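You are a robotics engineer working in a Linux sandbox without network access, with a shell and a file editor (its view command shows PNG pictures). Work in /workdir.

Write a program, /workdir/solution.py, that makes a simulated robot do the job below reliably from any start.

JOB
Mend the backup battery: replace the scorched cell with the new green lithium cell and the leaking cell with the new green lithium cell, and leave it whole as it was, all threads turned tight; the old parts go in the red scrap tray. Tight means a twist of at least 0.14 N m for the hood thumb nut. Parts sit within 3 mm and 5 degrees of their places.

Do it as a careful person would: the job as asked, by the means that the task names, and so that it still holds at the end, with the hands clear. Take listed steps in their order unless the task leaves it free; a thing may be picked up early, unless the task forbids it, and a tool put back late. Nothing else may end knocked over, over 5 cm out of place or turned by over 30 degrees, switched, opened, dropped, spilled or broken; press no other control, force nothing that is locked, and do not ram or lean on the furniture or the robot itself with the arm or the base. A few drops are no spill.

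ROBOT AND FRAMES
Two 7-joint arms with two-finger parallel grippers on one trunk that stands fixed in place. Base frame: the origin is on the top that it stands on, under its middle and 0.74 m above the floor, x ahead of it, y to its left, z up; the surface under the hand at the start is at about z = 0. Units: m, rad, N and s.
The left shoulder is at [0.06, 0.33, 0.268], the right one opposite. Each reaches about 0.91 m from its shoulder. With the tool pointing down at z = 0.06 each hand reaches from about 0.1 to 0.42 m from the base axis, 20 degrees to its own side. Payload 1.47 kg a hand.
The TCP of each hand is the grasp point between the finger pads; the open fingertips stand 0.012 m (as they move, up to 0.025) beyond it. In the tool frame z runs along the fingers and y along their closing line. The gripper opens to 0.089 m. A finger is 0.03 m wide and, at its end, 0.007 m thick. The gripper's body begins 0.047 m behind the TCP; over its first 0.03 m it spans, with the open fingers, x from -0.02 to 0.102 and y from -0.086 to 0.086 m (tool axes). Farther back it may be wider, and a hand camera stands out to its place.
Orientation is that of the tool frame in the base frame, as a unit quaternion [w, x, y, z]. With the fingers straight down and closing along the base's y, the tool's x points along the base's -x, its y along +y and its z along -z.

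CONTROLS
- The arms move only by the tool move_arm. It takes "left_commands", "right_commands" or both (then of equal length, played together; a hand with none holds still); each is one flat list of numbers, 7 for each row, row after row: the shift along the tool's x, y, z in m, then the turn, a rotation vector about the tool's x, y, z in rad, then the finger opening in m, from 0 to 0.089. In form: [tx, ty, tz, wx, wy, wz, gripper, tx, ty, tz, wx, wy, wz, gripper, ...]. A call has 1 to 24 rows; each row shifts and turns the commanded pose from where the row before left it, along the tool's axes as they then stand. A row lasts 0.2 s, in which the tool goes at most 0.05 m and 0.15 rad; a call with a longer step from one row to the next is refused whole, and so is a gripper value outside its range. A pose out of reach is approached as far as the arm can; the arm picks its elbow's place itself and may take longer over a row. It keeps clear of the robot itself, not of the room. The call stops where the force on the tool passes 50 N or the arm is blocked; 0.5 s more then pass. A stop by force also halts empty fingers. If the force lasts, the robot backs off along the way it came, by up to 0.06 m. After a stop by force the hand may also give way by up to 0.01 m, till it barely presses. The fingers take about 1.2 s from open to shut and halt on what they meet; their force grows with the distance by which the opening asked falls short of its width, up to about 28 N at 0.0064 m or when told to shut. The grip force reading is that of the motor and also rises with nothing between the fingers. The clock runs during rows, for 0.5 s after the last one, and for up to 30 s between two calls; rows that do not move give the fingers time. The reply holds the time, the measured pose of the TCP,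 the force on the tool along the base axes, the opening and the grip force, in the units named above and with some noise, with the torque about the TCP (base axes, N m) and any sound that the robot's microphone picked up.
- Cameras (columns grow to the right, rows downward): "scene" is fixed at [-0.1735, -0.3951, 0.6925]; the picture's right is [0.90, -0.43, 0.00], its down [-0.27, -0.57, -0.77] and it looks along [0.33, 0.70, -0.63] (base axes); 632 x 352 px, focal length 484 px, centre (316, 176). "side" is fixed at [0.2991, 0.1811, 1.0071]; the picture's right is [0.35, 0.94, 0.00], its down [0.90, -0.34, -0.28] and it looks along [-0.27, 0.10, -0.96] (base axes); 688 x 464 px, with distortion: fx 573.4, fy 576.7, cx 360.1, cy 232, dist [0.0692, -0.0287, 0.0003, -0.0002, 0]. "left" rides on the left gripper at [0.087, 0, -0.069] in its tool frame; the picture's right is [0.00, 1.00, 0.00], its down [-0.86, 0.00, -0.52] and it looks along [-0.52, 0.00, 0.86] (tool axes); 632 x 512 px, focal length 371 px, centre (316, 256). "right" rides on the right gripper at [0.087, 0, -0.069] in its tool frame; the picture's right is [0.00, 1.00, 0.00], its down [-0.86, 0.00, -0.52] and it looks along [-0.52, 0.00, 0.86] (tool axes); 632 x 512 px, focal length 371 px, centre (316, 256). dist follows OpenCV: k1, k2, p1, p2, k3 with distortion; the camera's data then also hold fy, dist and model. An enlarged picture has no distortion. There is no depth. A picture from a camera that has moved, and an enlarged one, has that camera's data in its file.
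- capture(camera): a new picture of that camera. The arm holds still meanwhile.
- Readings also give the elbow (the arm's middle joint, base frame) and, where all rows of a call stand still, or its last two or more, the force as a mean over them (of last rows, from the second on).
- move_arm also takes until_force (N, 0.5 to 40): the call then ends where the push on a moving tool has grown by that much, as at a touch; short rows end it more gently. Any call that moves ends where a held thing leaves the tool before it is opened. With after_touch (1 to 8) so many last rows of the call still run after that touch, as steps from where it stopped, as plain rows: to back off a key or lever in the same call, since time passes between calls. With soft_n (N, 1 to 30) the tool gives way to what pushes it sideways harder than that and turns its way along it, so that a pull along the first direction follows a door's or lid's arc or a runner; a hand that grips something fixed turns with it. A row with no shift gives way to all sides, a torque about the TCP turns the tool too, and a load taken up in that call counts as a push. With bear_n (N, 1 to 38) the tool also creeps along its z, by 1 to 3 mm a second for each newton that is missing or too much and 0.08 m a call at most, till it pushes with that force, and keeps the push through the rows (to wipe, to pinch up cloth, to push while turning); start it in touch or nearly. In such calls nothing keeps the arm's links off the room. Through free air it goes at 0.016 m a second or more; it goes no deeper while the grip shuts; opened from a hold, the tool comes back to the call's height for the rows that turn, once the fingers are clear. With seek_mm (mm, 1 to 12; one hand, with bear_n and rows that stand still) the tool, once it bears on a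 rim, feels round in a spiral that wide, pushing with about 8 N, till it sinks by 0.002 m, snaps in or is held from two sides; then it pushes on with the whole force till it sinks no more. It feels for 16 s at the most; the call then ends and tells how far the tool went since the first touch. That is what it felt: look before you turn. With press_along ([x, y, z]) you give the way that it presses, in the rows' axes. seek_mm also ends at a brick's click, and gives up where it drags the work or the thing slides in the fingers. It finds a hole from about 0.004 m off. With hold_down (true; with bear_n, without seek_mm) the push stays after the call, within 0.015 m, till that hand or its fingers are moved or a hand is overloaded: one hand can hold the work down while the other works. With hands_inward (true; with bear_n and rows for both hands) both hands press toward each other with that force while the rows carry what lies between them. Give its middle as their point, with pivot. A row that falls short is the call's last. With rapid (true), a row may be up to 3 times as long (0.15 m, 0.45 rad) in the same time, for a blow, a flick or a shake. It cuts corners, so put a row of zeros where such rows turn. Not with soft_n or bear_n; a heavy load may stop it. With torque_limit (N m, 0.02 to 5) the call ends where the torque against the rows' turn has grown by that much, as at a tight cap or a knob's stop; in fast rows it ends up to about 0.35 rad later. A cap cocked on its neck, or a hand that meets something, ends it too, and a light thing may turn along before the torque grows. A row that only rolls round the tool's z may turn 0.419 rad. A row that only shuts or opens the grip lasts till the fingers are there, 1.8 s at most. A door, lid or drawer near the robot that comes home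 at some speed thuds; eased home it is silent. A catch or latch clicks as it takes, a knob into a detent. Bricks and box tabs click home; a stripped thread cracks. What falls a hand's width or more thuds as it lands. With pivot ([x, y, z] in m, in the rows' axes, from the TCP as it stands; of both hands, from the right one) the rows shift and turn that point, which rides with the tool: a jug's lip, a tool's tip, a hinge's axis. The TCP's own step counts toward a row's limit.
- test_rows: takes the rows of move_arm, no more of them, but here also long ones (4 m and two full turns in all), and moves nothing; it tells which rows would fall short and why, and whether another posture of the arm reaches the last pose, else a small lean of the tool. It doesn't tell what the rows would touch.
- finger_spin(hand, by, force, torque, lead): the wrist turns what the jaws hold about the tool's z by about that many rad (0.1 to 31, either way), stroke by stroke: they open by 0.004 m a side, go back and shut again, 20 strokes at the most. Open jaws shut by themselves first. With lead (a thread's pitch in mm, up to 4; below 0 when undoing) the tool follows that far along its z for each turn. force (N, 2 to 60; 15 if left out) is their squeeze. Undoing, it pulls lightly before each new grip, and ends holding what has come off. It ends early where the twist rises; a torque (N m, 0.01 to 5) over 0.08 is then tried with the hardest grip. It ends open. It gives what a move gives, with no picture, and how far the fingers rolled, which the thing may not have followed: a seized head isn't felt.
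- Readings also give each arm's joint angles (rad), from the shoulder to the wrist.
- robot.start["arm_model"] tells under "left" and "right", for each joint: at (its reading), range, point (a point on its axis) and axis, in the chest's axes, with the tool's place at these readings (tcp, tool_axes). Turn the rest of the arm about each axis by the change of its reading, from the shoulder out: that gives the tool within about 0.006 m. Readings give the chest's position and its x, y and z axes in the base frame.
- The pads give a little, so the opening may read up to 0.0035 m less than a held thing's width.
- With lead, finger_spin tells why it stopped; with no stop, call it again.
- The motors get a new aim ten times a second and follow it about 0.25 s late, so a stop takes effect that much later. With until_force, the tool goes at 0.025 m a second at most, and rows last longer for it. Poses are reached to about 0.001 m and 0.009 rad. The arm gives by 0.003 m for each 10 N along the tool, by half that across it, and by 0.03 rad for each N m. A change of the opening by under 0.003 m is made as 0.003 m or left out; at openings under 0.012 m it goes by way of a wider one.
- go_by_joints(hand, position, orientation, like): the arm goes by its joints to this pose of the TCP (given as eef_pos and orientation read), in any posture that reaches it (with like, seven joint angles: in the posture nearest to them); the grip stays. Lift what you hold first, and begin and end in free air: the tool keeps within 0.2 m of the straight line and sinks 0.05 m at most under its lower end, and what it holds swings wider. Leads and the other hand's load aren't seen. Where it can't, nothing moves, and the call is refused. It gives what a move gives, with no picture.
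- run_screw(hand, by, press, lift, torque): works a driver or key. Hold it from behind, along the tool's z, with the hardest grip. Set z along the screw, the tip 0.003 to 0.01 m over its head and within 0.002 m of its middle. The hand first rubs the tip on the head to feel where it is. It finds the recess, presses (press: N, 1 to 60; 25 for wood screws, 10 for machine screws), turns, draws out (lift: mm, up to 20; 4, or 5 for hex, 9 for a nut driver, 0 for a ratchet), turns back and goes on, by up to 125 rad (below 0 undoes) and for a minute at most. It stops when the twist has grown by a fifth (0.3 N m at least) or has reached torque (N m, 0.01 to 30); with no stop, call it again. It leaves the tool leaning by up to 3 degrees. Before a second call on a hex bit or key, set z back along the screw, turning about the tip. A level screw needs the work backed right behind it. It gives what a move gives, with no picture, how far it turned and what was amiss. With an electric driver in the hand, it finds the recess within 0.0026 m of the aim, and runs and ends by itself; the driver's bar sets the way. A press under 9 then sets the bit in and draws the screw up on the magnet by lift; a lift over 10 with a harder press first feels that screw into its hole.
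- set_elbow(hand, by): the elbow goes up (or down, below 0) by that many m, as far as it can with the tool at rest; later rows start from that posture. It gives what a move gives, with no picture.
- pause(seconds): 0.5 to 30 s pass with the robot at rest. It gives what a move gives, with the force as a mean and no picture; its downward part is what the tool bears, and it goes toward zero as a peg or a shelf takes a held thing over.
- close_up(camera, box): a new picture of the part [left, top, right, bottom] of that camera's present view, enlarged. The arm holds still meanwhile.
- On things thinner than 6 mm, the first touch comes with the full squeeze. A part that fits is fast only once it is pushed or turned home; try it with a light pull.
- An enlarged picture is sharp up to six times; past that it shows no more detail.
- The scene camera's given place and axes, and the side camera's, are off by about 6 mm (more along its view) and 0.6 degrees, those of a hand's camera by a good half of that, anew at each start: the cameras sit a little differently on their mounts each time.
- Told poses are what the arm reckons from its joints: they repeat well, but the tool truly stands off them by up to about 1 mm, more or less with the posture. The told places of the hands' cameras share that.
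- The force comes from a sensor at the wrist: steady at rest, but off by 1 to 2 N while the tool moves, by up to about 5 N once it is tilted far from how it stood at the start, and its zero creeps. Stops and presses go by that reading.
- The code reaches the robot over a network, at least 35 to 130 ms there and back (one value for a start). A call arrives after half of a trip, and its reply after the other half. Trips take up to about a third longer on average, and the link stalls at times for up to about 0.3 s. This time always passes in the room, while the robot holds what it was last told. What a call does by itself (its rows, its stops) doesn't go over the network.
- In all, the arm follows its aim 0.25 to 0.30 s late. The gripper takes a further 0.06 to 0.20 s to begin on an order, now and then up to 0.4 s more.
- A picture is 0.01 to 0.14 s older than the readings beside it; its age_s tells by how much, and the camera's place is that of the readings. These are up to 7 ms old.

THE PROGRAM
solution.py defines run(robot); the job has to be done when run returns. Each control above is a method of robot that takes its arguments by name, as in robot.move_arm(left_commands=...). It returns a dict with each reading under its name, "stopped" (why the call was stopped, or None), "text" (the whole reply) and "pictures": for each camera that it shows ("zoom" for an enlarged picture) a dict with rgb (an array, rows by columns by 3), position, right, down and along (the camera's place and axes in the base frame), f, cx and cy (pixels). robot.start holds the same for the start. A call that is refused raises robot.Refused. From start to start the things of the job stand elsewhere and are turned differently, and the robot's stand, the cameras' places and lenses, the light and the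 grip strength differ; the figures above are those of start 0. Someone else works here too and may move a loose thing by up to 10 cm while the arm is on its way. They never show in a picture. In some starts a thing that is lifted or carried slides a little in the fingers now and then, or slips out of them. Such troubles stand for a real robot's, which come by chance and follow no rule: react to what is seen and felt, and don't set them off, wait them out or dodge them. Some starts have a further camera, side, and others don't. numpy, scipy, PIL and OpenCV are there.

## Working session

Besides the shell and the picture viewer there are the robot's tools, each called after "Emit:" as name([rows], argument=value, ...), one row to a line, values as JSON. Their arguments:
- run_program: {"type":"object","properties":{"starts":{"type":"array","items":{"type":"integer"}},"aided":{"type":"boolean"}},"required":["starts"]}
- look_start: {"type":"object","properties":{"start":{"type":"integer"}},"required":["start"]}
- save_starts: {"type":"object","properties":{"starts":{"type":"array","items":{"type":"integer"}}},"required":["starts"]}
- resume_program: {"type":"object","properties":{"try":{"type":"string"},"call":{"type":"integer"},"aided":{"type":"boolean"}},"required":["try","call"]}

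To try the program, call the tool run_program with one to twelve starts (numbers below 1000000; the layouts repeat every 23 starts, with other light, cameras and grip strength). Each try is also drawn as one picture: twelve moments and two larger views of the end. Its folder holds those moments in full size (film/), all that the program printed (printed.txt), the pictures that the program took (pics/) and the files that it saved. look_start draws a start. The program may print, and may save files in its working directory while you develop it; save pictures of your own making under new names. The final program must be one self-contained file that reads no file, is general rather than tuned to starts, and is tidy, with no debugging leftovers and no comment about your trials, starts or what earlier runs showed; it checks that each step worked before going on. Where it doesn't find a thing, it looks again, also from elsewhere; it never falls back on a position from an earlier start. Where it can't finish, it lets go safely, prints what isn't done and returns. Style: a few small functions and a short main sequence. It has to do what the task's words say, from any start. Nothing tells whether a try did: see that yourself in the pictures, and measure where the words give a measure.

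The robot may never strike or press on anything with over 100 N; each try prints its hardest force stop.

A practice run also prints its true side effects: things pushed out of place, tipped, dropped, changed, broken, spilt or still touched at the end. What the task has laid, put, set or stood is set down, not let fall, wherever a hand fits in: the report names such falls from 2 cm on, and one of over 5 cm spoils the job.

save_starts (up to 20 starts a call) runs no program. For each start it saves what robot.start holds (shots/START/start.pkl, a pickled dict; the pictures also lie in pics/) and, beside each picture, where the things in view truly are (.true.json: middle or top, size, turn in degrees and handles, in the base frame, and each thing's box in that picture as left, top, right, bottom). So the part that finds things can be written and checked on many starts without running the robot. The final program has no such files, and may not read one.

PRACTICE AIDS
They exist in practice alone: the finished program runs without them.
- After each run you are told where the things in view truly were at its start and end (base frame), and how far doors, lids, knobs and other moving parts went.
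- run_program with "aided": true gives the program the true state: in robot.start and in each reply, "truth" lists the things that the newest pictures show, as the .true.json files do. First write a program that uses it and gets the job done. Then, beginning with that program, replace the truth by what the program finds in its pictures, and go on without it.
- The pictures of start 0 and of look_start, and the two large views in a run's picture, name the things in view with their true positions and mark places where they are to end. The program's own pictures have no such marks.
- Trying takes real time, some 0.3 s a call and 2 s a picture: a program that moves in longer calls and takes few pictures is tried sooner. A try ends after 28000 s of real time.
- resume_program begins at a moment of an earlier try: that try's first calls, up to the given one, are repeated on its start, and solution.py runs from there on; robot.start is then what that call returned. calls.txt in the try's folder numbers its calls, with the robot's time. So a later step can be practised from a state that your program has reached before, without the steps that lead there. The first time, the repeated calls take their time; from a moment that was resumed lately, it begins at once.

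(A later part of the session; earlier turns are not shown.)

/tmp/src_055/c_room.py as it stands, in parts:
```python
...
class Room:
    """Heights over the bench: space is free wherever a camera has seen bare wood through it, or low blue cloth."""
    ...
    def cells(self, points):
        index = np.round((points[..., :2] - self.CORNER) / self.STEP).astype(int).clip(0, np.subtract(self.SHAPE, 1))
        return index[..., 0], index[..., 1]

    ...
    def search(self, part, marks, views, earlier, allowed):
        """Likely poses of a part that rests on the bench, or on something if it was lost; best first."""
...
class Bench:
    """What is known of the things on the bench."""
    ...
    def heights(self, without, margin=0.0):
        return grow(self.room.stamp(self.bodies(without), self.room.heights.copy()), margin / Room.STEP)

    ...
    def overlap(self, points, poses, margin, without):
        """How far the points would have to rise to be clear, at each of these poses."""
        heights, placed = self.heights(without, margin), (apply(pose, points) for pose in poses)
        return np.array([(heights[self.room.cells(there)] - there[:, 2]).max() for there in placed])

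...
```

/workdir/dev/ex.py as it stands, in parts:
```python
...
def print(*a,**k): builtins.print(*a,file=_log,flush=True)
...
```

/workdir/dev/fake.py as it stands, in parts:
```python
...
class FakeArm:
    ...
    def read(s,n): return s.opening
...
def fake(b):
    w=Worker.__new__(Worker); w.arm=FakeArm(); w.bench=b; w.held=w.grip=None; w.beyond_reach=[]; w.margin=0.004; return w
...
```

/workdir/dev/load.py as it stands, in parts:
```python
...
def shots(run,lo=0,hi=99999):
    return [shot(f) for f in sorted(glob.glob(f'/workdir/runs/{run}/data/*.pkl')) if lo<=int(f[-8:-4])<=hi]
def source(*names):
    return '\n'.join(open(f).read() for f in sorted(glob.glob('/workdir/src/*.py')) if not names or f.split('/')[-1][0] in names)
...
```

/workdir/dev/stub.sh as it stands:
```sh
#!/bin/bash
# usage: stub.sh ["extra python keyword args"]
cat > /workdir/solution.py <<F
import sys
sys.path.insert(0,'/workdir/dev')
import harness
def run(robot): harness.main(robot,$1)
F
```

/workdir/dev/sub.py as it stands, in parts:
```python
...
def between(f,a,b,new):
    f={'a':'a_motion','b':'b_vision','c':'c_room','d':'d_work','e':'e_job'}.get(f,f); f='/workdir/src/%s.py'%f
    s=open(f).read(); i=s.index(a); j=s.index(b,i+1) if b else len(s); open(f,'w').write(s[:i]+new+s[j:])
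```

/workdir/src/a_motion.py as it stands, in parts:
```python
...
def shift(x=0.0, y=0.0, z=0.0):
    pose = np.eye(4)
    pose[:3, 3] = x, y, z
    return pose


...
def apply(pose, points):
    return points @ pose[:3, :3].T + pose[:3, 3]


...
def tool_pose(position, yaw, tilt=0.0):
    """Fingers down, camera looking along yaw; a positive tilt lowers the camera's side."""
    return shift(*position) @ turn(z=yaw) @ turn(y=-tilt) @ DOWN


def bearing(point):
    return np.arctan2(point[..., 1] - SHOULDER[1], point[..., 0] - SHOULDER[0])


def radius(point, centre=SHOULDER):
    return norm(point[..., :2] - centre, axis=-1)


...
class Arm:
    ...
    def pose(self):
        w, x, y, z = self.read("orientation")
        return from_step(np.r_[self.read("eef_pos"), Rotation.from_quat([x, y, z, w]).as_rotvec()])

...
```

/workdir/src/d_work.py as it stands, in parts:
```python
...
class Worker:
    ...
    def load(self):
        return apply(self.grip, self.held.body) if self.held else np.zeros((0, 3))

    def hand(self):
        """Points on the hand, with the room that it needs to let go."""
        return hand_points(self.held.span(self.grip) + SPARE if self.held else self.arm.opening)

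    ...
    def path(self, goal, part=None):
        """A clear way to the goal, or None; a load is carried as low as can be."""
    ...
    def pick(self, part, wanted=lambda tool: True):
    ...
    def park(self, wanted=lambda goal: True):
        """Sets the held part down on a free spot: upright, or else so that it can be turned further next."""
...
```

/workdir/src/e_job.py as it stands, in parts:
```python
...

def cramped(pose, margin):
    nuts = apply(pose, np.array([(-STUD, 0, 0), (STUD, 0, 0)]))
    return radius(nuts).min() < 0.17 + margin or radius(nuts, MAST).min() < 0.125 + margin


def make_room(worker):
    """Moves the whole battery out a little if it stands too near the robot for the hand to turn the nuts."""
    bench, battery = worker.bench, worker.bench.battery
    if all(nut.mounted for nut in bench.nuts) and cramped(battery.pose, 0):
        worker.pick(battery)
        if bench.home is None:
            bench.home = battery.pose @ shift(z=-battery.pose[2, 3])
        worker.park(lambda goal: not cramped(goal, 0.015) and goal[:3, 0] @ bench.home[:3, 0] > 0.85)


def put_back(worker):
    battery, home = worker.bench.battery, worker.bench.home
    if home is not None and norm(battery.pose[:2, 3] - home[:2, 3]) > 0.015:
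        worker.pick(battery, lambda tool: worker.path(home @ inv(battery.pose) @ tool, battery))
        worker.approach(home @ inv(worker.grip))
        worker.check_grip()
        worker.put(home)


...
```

```bash
cd /workdir && ls runs/066_start604 | head; grep -n "=====\|TROUBLE" runs/066_start604/log.txt | head -40; cat dev/load.py; cat dev/harness.py
```

```text
calls.txt
data
film
film.png
log.txt
pics
printed.txt
solution.py
source.py
5:===== survey 0 @3
60:===== stand up spares 0 @59
133:===== battery 0 @136
160:===== place new cell 0 @166
189:===== place new cell 0 @198
228:===== survey 0 @239
284:===== stand up spares 0 @296
292:===== take off nut 0 @308
294:TROUBLE there is no room to turn the nut 
295:===== take off nut 1 @309
329:TROUBLE there is no room to turn the nut 
330:===== take off nut 2 @347
366:TROUBLE there is no room to turn the nut 
367:===== take off nut 3 @387
403:TROUBLE there is no room to turn the nut 
404:===== take off nut 4 @427
438:TROUBLE there is no room to turn the nut 
439:===== take off nut 5 @465
474:TROUBLE there is no room to turn the nut 
475:===== take off nut 6 @504
509:TROUBLE there is no room to turn the nut 
510:===== take off nut 7 @542
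544:TROUBLE there is no room to turn the nut 
import pickle,glob,sys,numpy as np,cv2,json
def shot(f):
    d=pickle.load(open(f,'rb')); d['file']=f; d['n']=int(f[-8:-4])
    if 'png' in d['pic']: d['pic']['rgb']=cv2.imdecode(d['pic']['png'],1)
    return d
def shots(run,lo=0,hi=99999):
    return [shot(f) for f in sorted(glob.glob(f'/workdir/runs/{run}/data/*.pkl')) if lo<=int(f[-8:-4])<=hi]
def source(*names):
    return '\n'.join(open(f).read() for f in sorted(glob.glob('/workdir/src/*.py')) if not names or f.split('/')[-1][0] in names)
def pic(path):
    p=json.load(open(path+'.json')); p={k:(np.array(v) if isinstance(v,list) else v) for k,v in p.items()}
    p['rgb']=cv2.imread(path+'.png')[...,::-1].copy(); return p
import time, pickle, numpy as np, builtins, os, glob, traceback, sys, shutil
_log=open('log.txt','w')
def log(*a): builtins.print(*a,file=_log,flush=True)
def fmt(x):
    if isinstance(x,(float,np.floating)): return '%.3f'%x
    if isinstance(x,np.ndarray): return '['+' '.join(('%.4f' if np.max(np.abs(x))<0.7 else '%.2f')%v for v in x.ravel())+']'
    return str(x)
STATE={'tag':'','worker':None,'proxy':None}
def note(*a,tag=None):
    if tag: STATE['tag']=tag; a=(*a,'@%d'%STATE['proxy'].n)
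    log(*[fmt(x) for x in a])
class Done(BaseException): pass
class Proxy:
    def __init__(s,robot,n=0):
        s.r=robot; s.start=robot.start; s.Refused=robot.Refused; s.n=n; s.t0=time.time(); s.last=robot.start; s.tests=0; s.why=''
        os.makedirs('data',exist_ok=True)
    def __getattr__(s,name):
        f=getattr(s.r,name)
        def g(**k):
            s.n+=1
            try: r=f(**k)
            except s.Refused as e:
                log('#%d'%s.n,name,'REFUSED',e); raise
            if name=='test_rows':
                if 'every row' not in r['text']: s.tests+=1; s.why=r['text'][:160].replace('\n',' ')
                return r
            if s.tests: log('   (%d tests failed; last: %s)'%(s.tests,s.why)); s.tests=0
            if name in('capture','close_up'):
                import cv2
                w=STATE['worker']; pic=dict(list(r['pictures'].values())[0]); pic['png']=cv2.imencode('.png',pic.pop('rgb'))[1]
                st=dict(wood=w.wood,mount=STATE['View'].mount,held=w.held and w.bench.parts.index(w.held),grip=w.grip,parts=[(p.kind,p.pose,p.mounted,p.seat) for p in w.bench.parts]) if w else {}
                pickle.dump(dict(pic=pic,truth=r.get('truth'),tag=STATE['tag'],state=st,reply={a:b for a,b in s.last.items() if a not in('pictures','truth','text','arm_model')}),open('data/%04d.pkl'%s.n,'wb'))
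                log('#%d'%s.n,name)
            else:
                h='right' if ('right_commands' in k or k.get('hand')=='right') else 'left'
                s.last=r
                known=('time_s','left_','right_','chest','stopped')
                extra=[l[:150] for l in r['text'].split('\n') if l and not l.startswith(known) and 'joints allow' not in l and 'head pan' not in l and name!='set_elbow']
                kk={a:b for a,b in k.items() if 'commands' not in a and a not in('like','orientation','hand','press_along')}
                n=len(k.get(h+'_commands',[]))//7
                log('#%d'%s.n,'%.0f/%.0f'%(r['time_s'],time.time()-s.t0),name[:4],h[0],n,kk or '','p',r[h+'_eef_pos'],'F',r[h+'_contact_force'],'Tz',r[h+'_ft_torque'][2],'w',r[h+'_gripper_width'],'J',[round(j,1) for j in r[h+'_joint angles']],('STOP '+r['stopped'][:70]) if r['stopped'] else '',*extra)
            return r
        return g
def main(robot,patch=None,resume=None,stop=999,drop=None,lose=None,scramble=None):
    """resume=(run dir name, call number): skips the attempts before that call."""
    src='\n'.join(open(f).read() for f in sorted(glob.glob('/workdir/src/*.py')))
    open('source.py','w').write(src); STATE['stop']=stop.get(which(robot),999) if isinstance(stop,dict) else stop; STATE['drop']=drop
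    G={'note':note,'__name__':'job'}; exec(compile(src,'source.py','exec'),G)
    init=G['Worker'].__init__
    def grab(self,r): init(self,r); STATE['worker']=self
    G['Worker'].__init__=grab; STATE['View']=G['View']
    p=Proxy(robot,resume[1] if resume else 0); STATE['proxy']=p
    att=G['attempt']; count=[0]
    if scramble and not resume:
        import scramble as S
        try: S.scramble(G,p,which(robot),note,log,scramble)
        except Exception: log(traceback.format_exc()); print('SCRAMBLE FAILED'); return
    if resume: G['clear_right_arm']=lambda w:None
    def attempt(worker,step,*things):
        b=worker.bench; i=count[0]; count[0]+=1
        if resume:
            f='/workdir/runs/%s/data/after_%02d.pk'%(resume[0],i)
            if os.path.exists(f) and pickle.load(open(f,'rb'))['n']<=resume[1]:
                shutil.copy(f,'data/'); return restore(G,worker,f)
        if i>=STATE.get('stop',999): raise Done()
        if resume and lose and not STATE.get('lost'):
            STATE['lost']=1; q=things[0]; q.mounted=False; q.lose(); worker.survey()
        res=att(worker,step,*things); import resource; log('rss',resource.getrusage(resource.RUSAGE_SELF).ru_maxrss//1024,'cpu %.0f'%time.process_time())
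        pickle.dump(dict(n=p.n,res=[b.parts.index(q) for q in res] if isinstance(res,(list,tuple)) else (res and b.parts.index(res)),home=b.home,parts=[dict(vars(q)) for q in b.parts],heights=b.room and b.room.heights,wood=worker.wood,mount=G['View'].mount,aim=worker.arm.aim,opening=worker.arm.opening),open('data/after_%02d.pk'%i,'wb'))
        return res
    G['attempt']=attempt
    if patch: patch(G)
    if drop: inject(G,list(drop.get(which(robot),[])) if isinstance(drop,dict) else list(drop))
    try: G['run'](p)
    except Done: log('DONE')
    except Exception:
        log(traceback.format_exc()); raise
def restore(G,worker,file):
    s=pickle.load(open(file,'rb')); b=worker.bench
    for q,d in zip(b.parts,s['parts']): q.pose,q.mounted,q.seat=d['pose'],d['mounted'],d['seat']
    b.home=s.get('home'); b.room=G['Room']([]); b.room.heights=s['heights']; worker.wood=s['wood']; G['View'].mount=s['mount']; G['View'].calibrated=True; worker.arm.opening=s['opening']
    if b.first_views is None:
        from load import shots
        run=file.split('/')[3]; run=STATE.get('first',run)
        b.first_views=[G['View'](d['pic'],s['wood']) for d in shots(run,0,40)][:10]
    return [b.parts[i] for i in s['res']] if isinstance(s['res'],list) else (s['res'] and b.parts[s['res']])

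def inject(G,plan):
    """plan: (kind, mode, value): at the next park of that kind, drop it with a tilt, or lay it upside down."""
    park=G['Worker'].park; shift,turn=G['shift'],G['turn']
    def hooked(w,*a):
        if plan and w.held.kind==plan[0][0]:
            kind,mode,val=plan.pop(0); part=w.held; note('INJECT',kind,mode,val)
            if mode=='flip':
                f=part.flipped; part.flipped=part.upright
                try: G['turn_over'](w)
                finally: part.flipped=f
                park(w); part.lose(); raise G['Trouble']('injected flip')
            if mode=='beside':
                B=w.bench.battery.pose; d,h,tilt=val; up=shift(z=0.02)@w.arm.aim; off=min((B[:3,1]*d,-B[:3,1]*d),key=lambda o:G['radius'](B[:3,3]+o))
                if d<0: off=-off
                g=shift(*off)@up; g[2,3]=max(g[2,3],0.15); g2=g.copy(); g2[2,3]=h
                w.follow([up,g,g2@turn(y=tilt)]); w.arm.fingers(part.width+0.012); w.arm.felt(); w.arm.move([g]); w.arm.fingers(0.0); w.check_hold()
            goal=w.reachable([w.bench.free_poses(part,part.upright,w.grip)],margin=0.012)@G['inv'](w.grip)
            tilt,height,dx,dy=val
            w.approach(goal); w.follow([shift(dx,dy,height+0.08)@goal,shift(dx,dy,height)@goal@turn(y=tilt)])
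            w.arm.fingers(0.06); w.arm.felt(); w.arm.fingers(0.0); w.check_hold()
        return park(w,*a)
    G['Worker'].park=hooked

def which(robot):
    import re
    m=re.search(r'start(\d+)',os.getcwd()); log('cwd',os.getcwd())
    return int(m.group(1)) if m else -1
```

```bash
cd /workdir && python3 dev/endpics.py 066_start604 && ls -la /tmp/m.png
```

```text
-rw-r--r-- 1 agent agent 383435 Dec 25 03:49 /tmp/m.png
```

View /tmp/m.png

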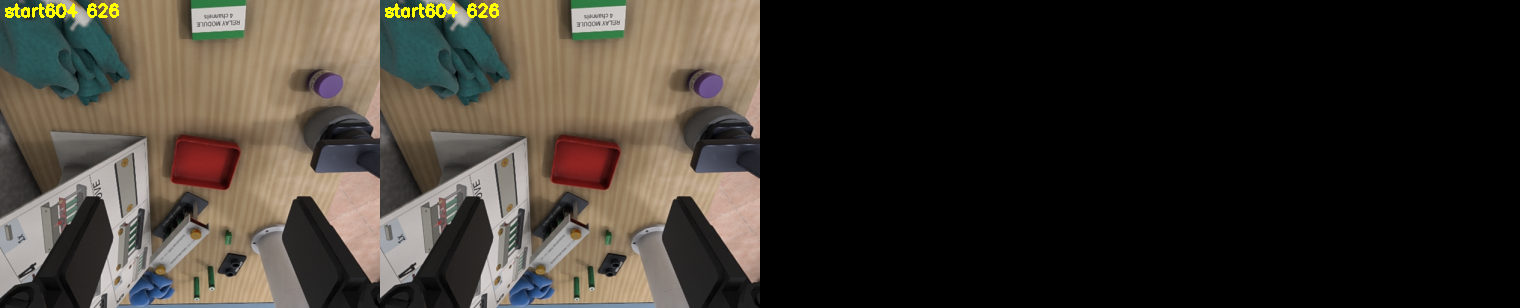

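```bash
cd /workdir && cat > /tmp/t604.py <<'E'
import sys; sys.path.insert(0,'/workdir/dev')
from load import *
note=lambda *a,**k:None
exec(source())
exec(open('/workdir/dev/fake.py').read())
import glob
print(sorted(glob.glob('/workdir/runs/066_start604/data/after*')))
s=pickle.load(open(sorted(glob.glob('/workdir/runs/066_start604/data/after*'))[-1],'rb'))
b=Bench()
for q,d in zip(b.parts,s['parts']): q.pose,q.mounted,q.seat=d['pose'],d['mounted'],d['seat']
b.room=Room([]); b.room.heights=s['heights']
w=fake(b)
for nut in b.nuts:
    w.arm.opening=nut.width+SPARE
    point, step = nut.pose[:3, 3] + (0, 0, nut.hold + PAD), np.pi / 12
    poses = {k: tool_pose(point, bearing(point) - k * step) for k in range(3, 22)}
    print(point)
    for m in (0.008,0.004,0.0):
        print(m,{k:round(float(b.overlap(w.hand(),[p],m,nut)[0]),3) for k,p in poses.items()})
h=b.heights(None)
img=cv2.applyColorMap(np.uint8(np.clip(h/0.3,0,1)*255),cv2.COLORMAP_JET)[::-1,::-1]
cv2.imwrite('/tmp/h.png',cv2.resize(img,None,fx=3,fy=3,interpolation=cv2.INTER_NEAREST))
E
python3 /tmp/t604.py
```

```text
['/workdir/runs/066_start604/data/after_00.pk', '/workdir/runs/066_start604/data/after_01.pk']
[0.35704202 0.29634614 0.12151861]
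0.008 {3: 0.065, 4: -0.003, 5: 0.034, 6: 0.094, 7: 0.094, 8: 0.022, 9: 0.087, 10: 0.058, 11: 0.126, 12: 0.126, 13: 0.126, 14: 0.082, 15: 0.018, 16: 0.087, 17: 0.034, 18: 0.094, 19: 0.094, 20: 0.022, 21: 0.057}
0.004 {3: 0.065, 4: -0.003, 5: 0.022, 6: 0.022, 7: 0.026, 8: -0.001, 9: 0.015, 10: 0.05, 11: 0.122, 12: 0.126, 13: 0.126, 14: 0.042, 15: 0.002, 16: 0.015, 17: 0.022, 18: 0.022, 19: 0.026, 20: -0.003, 21: -0.003}
0.0 {3: 0.057, 4: -0.003, 5: 0.006, 6: 0.014, 7: 0.014, 8: -0.003, 9: 0.007, 10: 0.042, 11: 0.114, 12: 0.126, 13: 0.122, 14: 0.026, 15: -0.003, 16: 0.007, 17: 0.006, 18: 0.014, 19: 0.014, 20: -0.003, 21: -0.003}
[0.27192653 0.17527032 0.12151861]
0.008 {3: -0.003, 4: -0.003, 5: -0.003, 6: -0.003, 7: -0.003, 8: -0.003, 9: -0.003, 10: -0.003, 11: -0.003, 12: -0.003, 13: -0.003, 14: -0.003, 15: -0.003, 16: -0.003, 17: -0.003, 18: -0.003, 19: -0.003, 20: -0.003, 21: -0.003}
0.004 {3: -0.003, 4: -0.003, 5: -0.003, 6: -0.003, 7: -0.003, 8: -0.003, 9: -0.003, 10: -0.003, 11: -0.003, 12: -0.003, 13: -0.003, 14: -0.003, 15: -0.003, 16: -0.003, 17: -0.003, 18: -0.003, 19: -0.003, 20: -0.003, 21: -0.003}
0.0 {3: -0.003, 4: -0.003, 5: -0.003, 6: -0.003, 7: -0.003, 8: -0.003, 9: -0.003, 10: -0.003, 11: -0.003, 12: -0.003, 13: -0.003, 14: -0.003, 15: -0.003, 16: -0.003, 17: -0.003, 18: -0.003, 19: -0.003, 20: -0.003, 21: -0.003}
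```

```bash
cd /workdir && ls; ls dev; cat > /tmp/t_room.py <<'E'
import sys; sys.path.insert(0,'/workdir/dev')
from load import *
note=lambda *a,**k:None
exec(source())
exec(open('/workdir/dev/fake.py').read())
import glob,re
rows=[]
for f in sorted(glob.glob('/workdir/runs/0[4-6]*/data/after_00.pk')):
    s=pickle.load(open(f,'rb'))
    b=Bench()
    for q,d in zip(b.parts,s['parts']): q.pose,q.mounted,q.seat=d['pose'],d['mounted'],d['seat']
    b.room=Room([]); b.room.heights=s['heights']
    w=fake(b); st=int(re.search(r'start(\d+)',f).group(1))
    tall=(b.room.heights>0.16)&(radius(Room.GRID,MAST)>0.06)&(radius(Room.GRID)>0.12)
    dist=cv2.distanceTransform(np.uint8(~tall),cv2.DIST_L2,5)*Room.STEP
    for nut in b.nuts:
        w.arm.opening=nut.width+SPARE
        point, step = nut.pose[:3, 3] + (0, 0, nut.hold + PAD), np.pi / 12
        poses = {k: tool_pose(point, bearing(point) - k * step) for k in range(3, 22)}
        c=''.join('x' if b.overlap(w.hand(),[p],0.008,nut)[0]<=0 else '.' for k,p in poses.items())
        rows.append((float(dist[b.room.cells(point)]),f.split('/')[3],st%23,point[:2].round(3),c))
for r in sorted(rows,key=lambda r:r[0])[:40]: print('%.3f'%r[0],*r[1:])
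E
python3 /tmp/t_room.py
```

```text
dev
pics
runs
shots
solution.py
src
start0
__pycache__
brief.sh
build.py
endpics.py
ex.py
fake.py
grips.py
harness.py
header.txt
ik.py
load.py
mont.py
near.py
postures.py
pp.sh
probe_col.py
proxy.py
scramble.py
strip.py
stub.sh
sub.py
trouble.sh
vis.py
0.070 066_start604 6 [0.357 0.296] .x.................
0.104 066_start605 7 [0.043 0.124] x.xxxxxx..........x
0.112 050_start141 3 [0.323 0.332] xxxxxxxx....xxxxxxx
0.116 057_start404 13 [0.329 0.233] xxxxxx.....xxxxxxxx
0.118 044_start130 15 [0.304 0.02 ] xxxx.....xxxxxxxxxx
0.118 054_start314 15 [0.304 0.02 ] xxxxx....xxxxxxxxxx
0.118 065_start659 15 [0.304 0.02 ] xxxx.....xxxxxxxxxx
0.120 060_start15 15 [0.303 0.02 ] xxxx.....xxxxxxxxxx
0.120 041_start49 3 [0.324 0.333] xxxxxxxx...xxxxxxxx
0.120 042_start49 3 [0.324 0.333] xxxxxxxx...xxxxxxxx
0.120 044_start137 22 [0.288 0.01 ] xxxx....xxxxxxxxxxx
0.120 045_start137 22 [0.288 0.01 ] xxxx....xxxxxxxxxxx
0.120 054_start142 4 [0.33  0.232] xxxxxx....xxxxxxxxx
0.120 058_start404 13 [0.328 0.233] xxxxxx....xxxxxxxxx
0.120 058_start408 17 [0.292 0.135] xxxxx....xxxxxxxxxx
0.120 060_start413 22 [0.289 0.01 ] xxxx....xxxxxxxxxxx
0.120 060_start436 22 [0.288 0.01 ] xxxx....xxxxxxxxxxx
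0.120 060_start459 22 [0.287 0.01 ] xxxx....xxxxxxxxxxx
0.120 060_start482 22 [0.288 0.01 ] xxxx....xxxxxxxxxxx
0.120 065_start436 22 [0.288 0.01 ] xxxx....xxxxxxxxxxx
0.120 065_start625 4 [0.331 0.233] xxxxxx....xxxxxxxxx
0.123 054_start316 17 [0.287 0.084] xxxxx.x..xxxxxxxxxx
0.124 044_start132 17 [0.29  0.232] xxxxxxx..xxxxxxxxxx
0.124 047_start132 17 [0.29  0.232] xxxxxxx..xxxxxxxxxx
0.124 048_start132 17 [0.29  0.232] xxxxxxx..xxxxxxxxxx
0.124 049_start132 17 [0.29  0.232] xxxxxxx..xxxxxxxxxx
0.124 050_start147 9 [0.063 0.078] ...................
0.124 054_start316 17 [0.289 0.232] xxxxxxx...xxxxxxxxx
0.124 066_start612 14 [0.311 0.26 ] xxxxxxx.x.xxxxxxxxx
0.125 065_start630 9 [0.063 0.078] ...................
0.126 065_start645 1 [0.31 0.01] xxxxx..xxxxxxxxxxxx
0.128 044_start132 17 [0.288 0.084] xxxxxxxxxxxxxxxxxxx
0.128 047_start132 17 [0.288 0.084] xxxxxxxxxxxxxxxxxxx
0.128 048_start132 17 [0.288 0.084] xxxxxxxxxxxxxxxxxxx
0.128 049_start132 17 [0.288 0.084] xxxxxxxxxxxxxxxxxxx
0.128 050_start139 1 [0.31 0.01] xxxxx...xxxxxxxxxxx
0.128 050_start141 3 [0.312 0.184] xxxxxxxxxxxxxxxxxxx
0.128 054_start312 13 [0.316 0.122] xxxxxx..xxxxxxxxxxx
0.128 058_start410 19 [0.315 0.123] xxxxxxxxxxxxxxxxxxx
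0.129 065_start606 8 [0.3   0.347] xxxxxxxxxxxxxxxxxxx
```

```bash
cd /workdir && cat dev/scramble.py; cat dev/header.txt; cat dev/sub.py; python3 - <<'E'
import sys; sys.path.insert(0,'/workdir/dev')
from load import *
S=shots('065_start436',0,20)
for o in S[0]['truth']: print(o['name'],o['centre'])
E
```

```text
import numpy as np, traceback
OFF={**{k:-0.1 for k in (1,4,5,15,17,20,21,22)},9:-0.05,16:-0.05}
def scramble(G,p,n,note,log,lie=0.6):
    globals().update({k:v for k,v in G.items() if not k.startswith('__') and k!='note'})
    R=np.random.default_rng(n+7); y0=OFF.get(n%23,0); w=Worker(p); b=w.bench
    clear_right_arm(w); attempt(w,Worker.survey); attempt(w,stand_up_spares)
    def free(part,pose,m):
        return b.heights(part,m)[b.room.cells(apply(pose,part.body))].max()<=0
    def move_to(part,sample,m):
        for k in range(3000):
            goal=sample()
            if not free(part,goal,m): continue
            ok=lambda tool: w.has_room((goal@inv(part.pose)@tool)[None],part,0.004)[0] and w.path(goal@inv(part.pose)@tool,part)
            if w.choose(part,ok) is None:
                tries[0]+=1; note('SCR infeasible',part.kind,part.middle(goal),np.degrees(yaw_of(goal)),goal[2,2])
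                if tries[0]>14: return
                continue
            w.pick(part,ok); w.put(goal); return
    def battery(w):
        def sample():
            x,y=(R.uniform(0.08,0.32),R.uniform(0.15,0.30)) if R.uniform()<0.75 else (R.uniform(0.24,0.33),R.uniform(0.28,0.43))
            yaw=np.radians(R.uniform(-140,-40)); yaw+=np.pi*(np.cos(yaw-yaw_of(b.battery.pose))<0)
            return shift(x,y+y0)@turn(z=yaw)
        move_to(b.battery,sample,0.005)
    spot=lambda: shift(R.uniform(0.10,0.28),R.uniform(0.32,0.52)+y0)@turn(z=R.uniform(0,2*np.pi))
    def lay(w,c):
        stand_ready(w,c); w.arm.fingers(c.width+SPARE); w.margin=0.004
        for way in RAISING_GRIPS['cell'][:3]:
            grip=inv(lying_grasp(c,c.lying,*way))@c.lying
            tool=next((t for t in sorted((s@inv(grip) for s in spins(c.pose,16)),key=awkwardness) if w.path(t,c)),None)
            if tool is not None: break
        else: return
        old=c.pose; w.locate(c,shift(*(c.pose[:3,3]+(0,0,0.003)))@tool_pose((0,0,0),yaw_of(tool))); tool=shift(*(c.pose-old)[:3,3])@tool
        w.descend(tool,c); w.take(c)
        rest=next(r for r in spins(c.lying,24)[::1] if abs((r@inv(w.grip))[2,1])<0.14 and (r@inv(w.grip))[2,2]<-0.3)
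        rest=min((c.lying@turn(z=a) for a in np.radians(np.arange(0,360,1))),key=lambda r:abs((r@inv(w.grip))[2,1])+(r@inv(w.grip))[2,2])
        w.put(w.reachable([b.free_poses(c,rest,w.grip)],margin=0.012))
    def lay_once(w,c):
        if c.pose[2,2]>0.5: lay(w,c)
    def place(w,c):
        if c.pose[2,2]>0.5: move_to(c,lambda: spot()@c.upright,0.008)
        else:
            def sample():
                s=spot(); m=c.middle(c.pose); return s@shift(-m[0],-m[1])@c.pose
            move_to(c,sample,0.005)
    tries=[0]; attempt(w,battery)
    for c in b.spares:
        if R.uniform()<lie: attempt(w,lay_once,c)
    for c in b.spares:
        tries[0]=0; attempt(w,place,c)
    w.arm.fingers(WIDE); w.arm.unfold(); w.follow(route(w.arm.aim,tool_pose((0.33,0.48,0.34),np.pi),0.36)); w.arm.felt()
    print('SCRAMBLED',*['%s(%.0f,%.0f,%.0f) r%.0f yaw%.0f;'%(q.shape,*q.middle(q.pose)*1000,radius(q.middle(q.pose))*1000,np.degrees(yaw_of(q.pose) if q.pose[2,2]>.5 else np.arctan2(q.pose[1,2],q.pose[0,2]))) for q in (b.battery,*b.spares)])
    G['View'].mount=np.eye(4); G['View'].calibrated=False; p.start=p.last; log('SCRAMBLED @%d'%p.n)
"""Mends the backup battery with the left arm and its camera.

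The bench is mapped and the parts are found by fitting their outlines and colours to the pictures.
The nuts, the hood and the board come off, the two bad cells go to the tray, the new ones go in,
and all is put together again. Each step checks its result; after a mishap the bench is looked over anew.
"""
def sub(f,a,b,c=1):
    f={'a':'a_motion','b':'b_vision','c':'c_room','d':'d_work','e':'e_job'}.get(f,f); f='/workdir/src/%s.py'%f
    s=open(f).read(); assert s.count(a)>=1,(f,a); open(f,'w').write(s.replace(a,b) if c==0 else s.replace(a,b,c))
def between(f,a,b,new):
    f={'a':'a_motion','b':'b_vision','c':'c_room','d':'d_work','e':'e_job'}.get(f,f); f='/workdir/src/%s.py'%f
    s=open(f).read(); i=s.index(a); j=s.index(b,i+1) if b else len(s); open(f,'w').write(s[:i]+new+s[j:])
backup battery base [0.278, 0.083, 0.054]
green lithium cell [0.272, 0.128, 0.043]
green lithium cell [0.13, 0.259, 0.009]
green lithium cell [0.28, 0.069, 0.043]
green lithium cell [0.261, 0.347, 0.009]
red contact board [0.278, 0.083, 0.083]
grey battery hood [0.278, 0.083, 0.082]
hood thumb nut [0.268, 0.157, 0.1]
hood thumb nut [0.288, 0.01, 0.1]
scorched cell [0.276, 0.098, 0.043]
leaking cell [0.284, 0.039, 0.043]Traceback (most recent call last):
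  File "<stdin>", line 4, in <module>
KeyError: 'centre'
```

```bash
cd /workdir && for r in runs/06[1-4]_*; do echo $r; cat $r/printed.txt | head -5; done 2>/dev/null | head -90; ls runs | cut -d_ -f1 | sort | uniq -c | tail -15
```

```text
runs/06[1-4]_*
      8 044
      1 045
      1 046
      1 047
      1 048
      1 049
      8 050
      8 054
      8 055
      8 056
      8 057
      8 058
      6 060
      8 065
      8 066
```

```bash
cd /workdir && cat > /tmp/t_moved.py <<'E'
import sys,glob,pickle,numpy as np
for run in sorted(glob.glob('/workdir/runs/0[4-6]*')):
    fs=sorted(glob.glob(run+'/data/*.pkl'))
    first={}; out=[]
    for f in fs[:40]:
        d=pickle.load(open(f,'rb'))
        if not d['truth']: break
        if not d['tag'].startswith('survey'): break
        for o in d['truth']:
            c=o.get('centre') or o.get('top') or o.get('middle')
            if c is None: continue
            first.setdefault(o['name'],[]).append(tuple(np.round(c[:2],2)))
    multi={'green lithium cell':4,'hood thumb nut':2}
    for k,v in first.items():
        u=[]
        for p in v:
            if all(np.hypot(p[0]-q[0],p[1]-q[1])>0.015 for q in u): u.append(p)
        if len(u)>multi.get(k,1): out.append((k,u))
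    if out: print(run.split('/')[-1],out)
d=pickle.load(open(sorted(glob.glob('/workdir/runs/065_start436/data/*.pkl'))[0],'rb'))
print(d['truth'])
E
python3 /tmp/t_moved.py 2>&1 | cut -c1-1500 | tail -20
```

```text
[{'name': 'backup battery base', 'centre': [0.278, 0.083, 0.054], 'size': [0.176, 0.064, 0.107], 'yaw': -82.0, 'tilt': 0, 'foot_top_z': [0.0, 0.107]}, {'name': 'green lithium cell', 'centre': [0.272, 0.128, 0.043], 'size': [0.018, 0.018, 0.065], 'yaw': -82.0, 'tilt': 0, 'foot_top_z': [0.01, 0.075]}, {'name': 'green lithium cell', 'centre': [0.13, 0.259, 0.009], 'size': [0.018, 0.018, 0.065], 'yaw': -84.0, 'tilt': 90, 'foot_top_z': [-0.002, 0.02]}, {'name': 'green lithium cell', 'centre': [0.28, 0.069, 0.043], 'size': [0.018, 0.018, 0.065], 'yaw': -82.0, 'tilt': 0, 'foot_top_z': [0.01, 0.075]}, {'name': 'green lithium cell', 'centre': [0.261, 0.347, 0.009], 'size': [0.018, 0.018, 0.065], 'yaw': -91.0, 'tilt': 90, 'foot_top_z': [-0.002, 0.02]}, {'name': 'red contact board', 'centre': [0.278, 0.083, 0.083], 'size': [0.168, 0.038, 0.016], 'yaw': -82.0, 'tilt': 0, 'foot_top_z': [0.075, 0.091]}, {'name': 'grey battery hood', 'centre': [0.278, 0.083, 0.082], 'size': [0.176, 0.052, 0.023], 'yaw': -82.0, 'tilt': 0, 'foot_top_z': [0.071, 0.094]}, {'name': 'hood thumb nut', 'centre': [0.268, 0.157, 0.1], 'size': [0.022, 0.022, 0.013], 'yaw': -82.0, 'tilt': 0, 'foot_top_z': [0.094, 0.107]}, {'name': 'hood thumb nut', 'centre': [0.288, 0.01, 0.1], 'size': [0.022, 0.022, 0.013], 'yaw': -82.0, 'tilt': 0, 'foot_top_z': [0.094, 0.107]}, {'name': 'scorched cell', 'centre': [0.276, 0.098, 0.043], 'size': [0.018, 0.018, 0.065], 'yaw': -82.0, 'tilt': 0, 'foot_top_z': [0.01, 0.075]}, {'name': 'lea
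```

```bash
cd /workdir && cat > /tmp/t_moved.py <<'E'
import sys,glob,pickle,numpy as np
from concurrent.futures import ProcessPoolExecutor
job={'green lithium cell','hood thumb nut','red contact board','grey battery hood','scorched cell','leaking cell'}
def one(run):
    fs=sorted(glob.glob(run+'/data/*.pkl')); first={}; out=[]
    for f in fs[::3]:
        d=pickle.load(open(f,'rb'))
        if not d['truth']: break
        for o in d['truth']:
            c=o.get('centre')
            if c is None or o['name'] in job: continue
            first.setdefault(o['name'],[]).append((*np.round(c[:2],3).tolist(),d['n'],d['tag']))
    for k,v in first.items():
        u=[]
        for p in v:
            if all(np.hypot(p[0]-q[0],p[1]-q[1])>0.015 for q in u): u.append(p)
        if len(u)>1: out.append((k,u))
    return run,out,len(first)
n=0
for run,out,k in ProcessPoolExecutor(4).map(one,sorted(glob.glob('/workdir/runs/0[3-6]*'))):
    n+=k>0
    if out: print(run.split('/')[-1],str(out)[:330])
print(n,'aided runs')
E
python3 /tmp/t_moved.py 2>&1 | tail -45
```

```text
concurrent.futures.process._RemoteTraceback: 
"""
Traceback (most recent call last):
  File "/tmp/t_moved.py", line 12, in one
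    first.setdefault(o['name'],[]).append((*np.round(c[:2],3).tolist(),d['n'],d['tag']))
                                                                       ~^^^^^
KeyError: 'n'
"""

The above exception was the direct cause of the following exception:

Traceback (most recent call last):
  File "/tmp/t_moved.py", line 20, in <module>
    for run,out,k in ProcessPoolExecutor(4).map(one,sorted(glob.glob('/workdir/runs/0[3-6]*'))):
                     ~~~~~~~~~~~~~~~~~~~~~~~~~~^^^^^^^^^^^^^^^^^^^^^^^^^^^^^^^^^^^^^^^^^^^^^^^^
KeyError: 'n'
```

```bash
cd /workdir && sed -i "s/d\['n'\],d\['tag'\]/f[-8:-4],d['tag']/" /tmp/t_moved.py && python3 /tmp/t_moved.py 2>&1 | tail -45
```

```text
030_start20 [('backup battery base', [(0.143, 0.078, '0006', 'survey'), (0.137, 0.092, '0655', 'mount hood')])]
035_start103 [('backup battery base', [(0.191, 0.165, '0006', 'survey'), (0.248, 0.172, '0092', 'take off nut')])]
035_start106 [('backup battery base', [(0.222, 0.178, '0006', 'survey'), (0.248, 0.161, '0211', 'take off nut')])]
036_start101 [('backup battery base', [(0.083, 0.149, '0007', 'survey'), (0.164, 0.1, '0096', 'take off nut')])]
038_start110 [('relay box', [(0.228, -0.198, '0007', 'survey'), (0.228, -0.16, '0404', 'stand up spares')])]
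044_start133 [('backup battery base', [(0.111, 0.163, '0007', 'survey'), (0.224, 0.16, '0762', 'take off nut'), (0.252, 0.131, '1494', 'mount hood')])]
050_start138 [('backup battery base', [(0.161, 0.168, '0007', 'survey'), (0.248, 0.171, '0159', 'take off nut')])]
050_start139 [('backup battery base', [(0.28, 0.077, '0007', 'survey'), (0.264, 0.086, '0910', 'mount hood')])]
050_start140 [('backup battery base', [(0.13, 0.164, '0007', 'survey'), (0.2, 0.136, '0099', 'take off nut')])]
050_start147 [('backup battery base', [(0.083, 0.149, '0007', 'survey'), (0.164, 0.112, '0140', 'take off nut')])]
054_start336 [('backup battery base', [(0.222, 0.178, '0007', 'survey'), (0.248, 0.159, '0364', 'take off nut')])]
054_start356 [('backup battery base', [(0.191, 0.165, '0007', 'survey'), (0.247, 0.173, '0096', 'take off nut')])]
057_start400 [('backup battery base', [(0.083, 0.149, '0007', 'survey'), (0.295, 0.319, '0177', 'lay once new cell')])]
057_start401 [('backup battery base', [(0.278, 0.198, '0007', 'survey'), (0.132, 0.18, '0380', 'lay once new cell'), (0.177, 0.16, '0650', 'take off nut')])]
057_start402 [('backup battery base', [(0.191, 0.165, '0007', 'survey'), (0.166, 0.151, '0110', 'lay once new cell'), (0.224, 0.136, '0416', 'take off nut')])]
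057_start403 [('backup battery base', [(0.271, 0.179, '0006', 'survey'), (0.291, 0.278, '0108', 'lay once new cell')])]
057_start404 [('backup battery base', [(0.272, 0.181, '0007', 'survey'), (0.297, 0.3, '0108', 'lay once new cell')])]
057_start405 [('backup battery base', [(0.222, 0.178, '0006', 'survey'), (0.2, 0.175, '0434', 'place new cell')])]
057_start406 [('backup battery base', [(0.281, 0.09, '0008', 'survey'), (0.312, 0.201, '0222', 'lay once new cell')])]
057_start407 [('backup battery base', [(0.301, 0.161, '0007', 'survey'), (0.311, 0.228, '0242', 'lay once new cell')])]
058_start400 [('backup battery base', [(0.083, 0.149, '0007', 'survey'), (0.294, 0.32, '0174', 'lay once new cell')])]
058_start404 [('backup battery base', [(0.272, 0.181, '0007', 'survey'), (0.296, 0.3, '0110', 'lay once new cell')])]
058_start408 [('backup battery base', [(0.288, 0.159, '0007', 'survey'), (0.29, 0.209, '0246', 'lay once new cell')])]
058_start409 [('backup battery base', [(0.111, 0.163, '0007', 'survey'), (0.197, 0.187, '0220', 'lay once new cell'), (0.236, 0.16, '1365', 'take off nut')]), ('black knob', [(0.317, 0.96, '0126', 'stand up spares'), (0.317, 1.002, '1199', 'place new cell')])]
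058_start410 [('backup battery base', [(0.253, 0.174, '0007', 'survey'), (0.293, 0.194, '0415', 'lay once new cell')])]
058_start411 [('backup battery base', [(0.143, 0.078, '0007', 'survey'), (0.115, 0.174, '0138', 'lay once new cell'), (0.164, 0.101, '0376', 'take off nut')])]
065_start630 [('backup battery base', [(0.083, 0.149, '0010', 'survey'), (0.164, 0.112, '0142', 'take off nut')])]
065_start639 [('backup battery base', [(0.111, 0.163, '0010', 'survey'), (0.224, 0.161, '0237', 'take off nut')])]
065_start642 [('backup battery base', [(0.111, 0.162, '0010', 'survey'), (0.164, 0.088, '0087', 'take off nut')])]
066_start414 [('backup battery base', [(0.161, 0.168, '0010', 'survey'), (0.26, 0.16, '0169', 'battery'), (0.248, 0.171, '1114', 'take off nut')])]
066_start600 [('backup battery base', [(0.13, 0.164, '0010', 'survey'), (0.129, 0.202, '0114', 'lay once new cell'), (0.177, 0.137, '0505', 'take off nut')])]
066_start601 [('backup battery base', [(0.317, 0.258, '0010', 'survey'), (0.236, 0.177, '0112', 'lay once new cell')])]
066_start604 [('backup battery base', [(0.259, 0.248, '0010', 'survey'), (0.315, 0.236, '0179', 'place new cell')])]
066_start605 [('backup battery base', [(0.313, 0.306, '0010', 'survey'), (0.094, 0.177, '0182', 'lay once new cell'), (0.164, 0.149, '1051', 'take off nut')])]
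066_start609 [('backup battery base', [(0.191, 0.165, '0010', 'survey'), (0.288, 0.219, '0114', 'lay once new cell')])]
066_start610 [('backup battery base', [(0.272, 0.179, '0010', 'survey'), (0.31, 0.286, '0114', 'lay once new cell')]), ('new cell holder', [(0.175, 0.425, '0010', 'survey'), (0.118, 0.382, '0165', 'place new cell')])]
066_start612 [('backup battery base', [(0.222, 0.178, '0009', 'survey'), (0.29, 0.188, '0387', 'lay once new cell')])]
124 aided runs
```

```bash
cd /workdir && cp -r src /tmp/src_066 && PYTHONPATH=dev python3 - <<'E'
from sub import *
between('e','def cramped(pose, margin):','def put_back(worker):','''def make_room(worker):
    """Moves the whole battery a little if it stands too near the robot or a tall thing for the hand to turn the nuts."""
    def spare_room(pose):
        return leeway[bench.room.cells(apply(pose, np.array([(-STUD, 0, 0), (STUD, 0, 0)])))].min()

    bench, battery = worker.bench, worker.bench.battery
    low = np.uint8((bench.room.heights < 0.16) | (Room.GRID[..., 0] < 0.2))
    to_tall = cv2.distanceTransform(low, cv2.DIST_L2, 5) * Room.STEP
    leeway = np.minimum.reduce([radius(Room.GRID) - 0.17, radius(Room.GRID, MAST) - 0.125, to_tall - 0.1])
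    if all(nut.mounted for nut in bench.nuts) and spare_room(battery.pose) < 0:
        worker.pick(battery)
        if bench.home is None:
            bench.home = battery.pose @ shift(z=-battery.pose[2, 3])
        worker.park(lambda goal: spare_room(goal) > 0.015 and goal[:3, 0] @ bench.home[:3, 0] > 0.85)


''')
E
grep -n "cramped" src/*.py; cat > /tmp/t_room2.py <<'E'
import sys; sys.path.insert(0,'/workdir/dev')
from load import *
note=lambda *a,**k:None
exec(source())
import glob,re
rows={}
for f in sorted(glob.glob('/workdir/runs/0[4-6]*/data/after_00.pk')):
    s=pickle.load(open(f,'rb')); st=int(re.search(r'start(\d+)',f).group(1))
    room=Room([]); room.heights=s['heights']; pose=s['parts'][0]['pose']
    low = np.uint8((room.heights < 0.16) | (Room.GRID[..., 0] < 0.2))
    to_tall = cv2.distanceTransform(low, cv2.DIST_L2, 5) * Room.STEP
    nuts=apply(pose, np.array([(-STUD, 0, 0), (STUD, 0, 0)])); c=room.cells(nuts)
    scr='SCRAMBLED' in open(f.split('/data')[0]+'/log.txt').read()
    rows.setdefault('scr' if scr else st%23,[]).append('%d/%d/%d'%tuple(1000*v[c].min() for v in (radius(Room.GRID)-0.17,radius(Room.GRID,MAST)-0.125,to_tall-0.1)))
for k in sorted(rows,key=str): print(k,*rows[k])
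E
python3 /tmp/t_room2.py
```

```text
0 -26/51/128 -23/51/128
1 94/161/24 94/161/24
11 -4/80/126
12 79/145/60
13 20/206/24
14 -15/154/72
15 92/179/16 92/179/16 89/176/16 92/179/16
16 84/191/59
17 81/175/20 81/175/20 81/175/20 81/175/20 78/175/20
18 -43/0/188 -43/0/188 -43/0/187
19 87/109/31
2 -15/11/135
21 -67/23/200
22 101/163/16 101/163/16 101/163/18 101/163/16 101/163/16 101/163/16 101/163/16
3 94/237/16 94/237/16 94/237/12
4 119/163/20 119/167/16
5 36/27/119
6 34/183/76 34/183/76
7 94/260/40
8 70/334/27 70/334/28 70/334/25
9 -51/-25/249 -51/-22/248
scr 25/234/47 -9/27/171 -34/106/98 67/224/66 37/276/15 42/69/80 71/234/48 37/276/16 66/197/16 -27/111/108 52/214/24 -76/58/164 -41/80/120 -48/39/155 69/101/64 92/198/-30 -40/6/216 85/177/37 87/245/47 91/170/20
```

```bash
cd /workdir && bash dev/stub.sh "scramble=0.6" && cat solution.py
```

```text
import sys
sys.path.insert(0,'/workdir/dev')
import harness
def run(robot): harness.main(robot,scramble=0.6)
```

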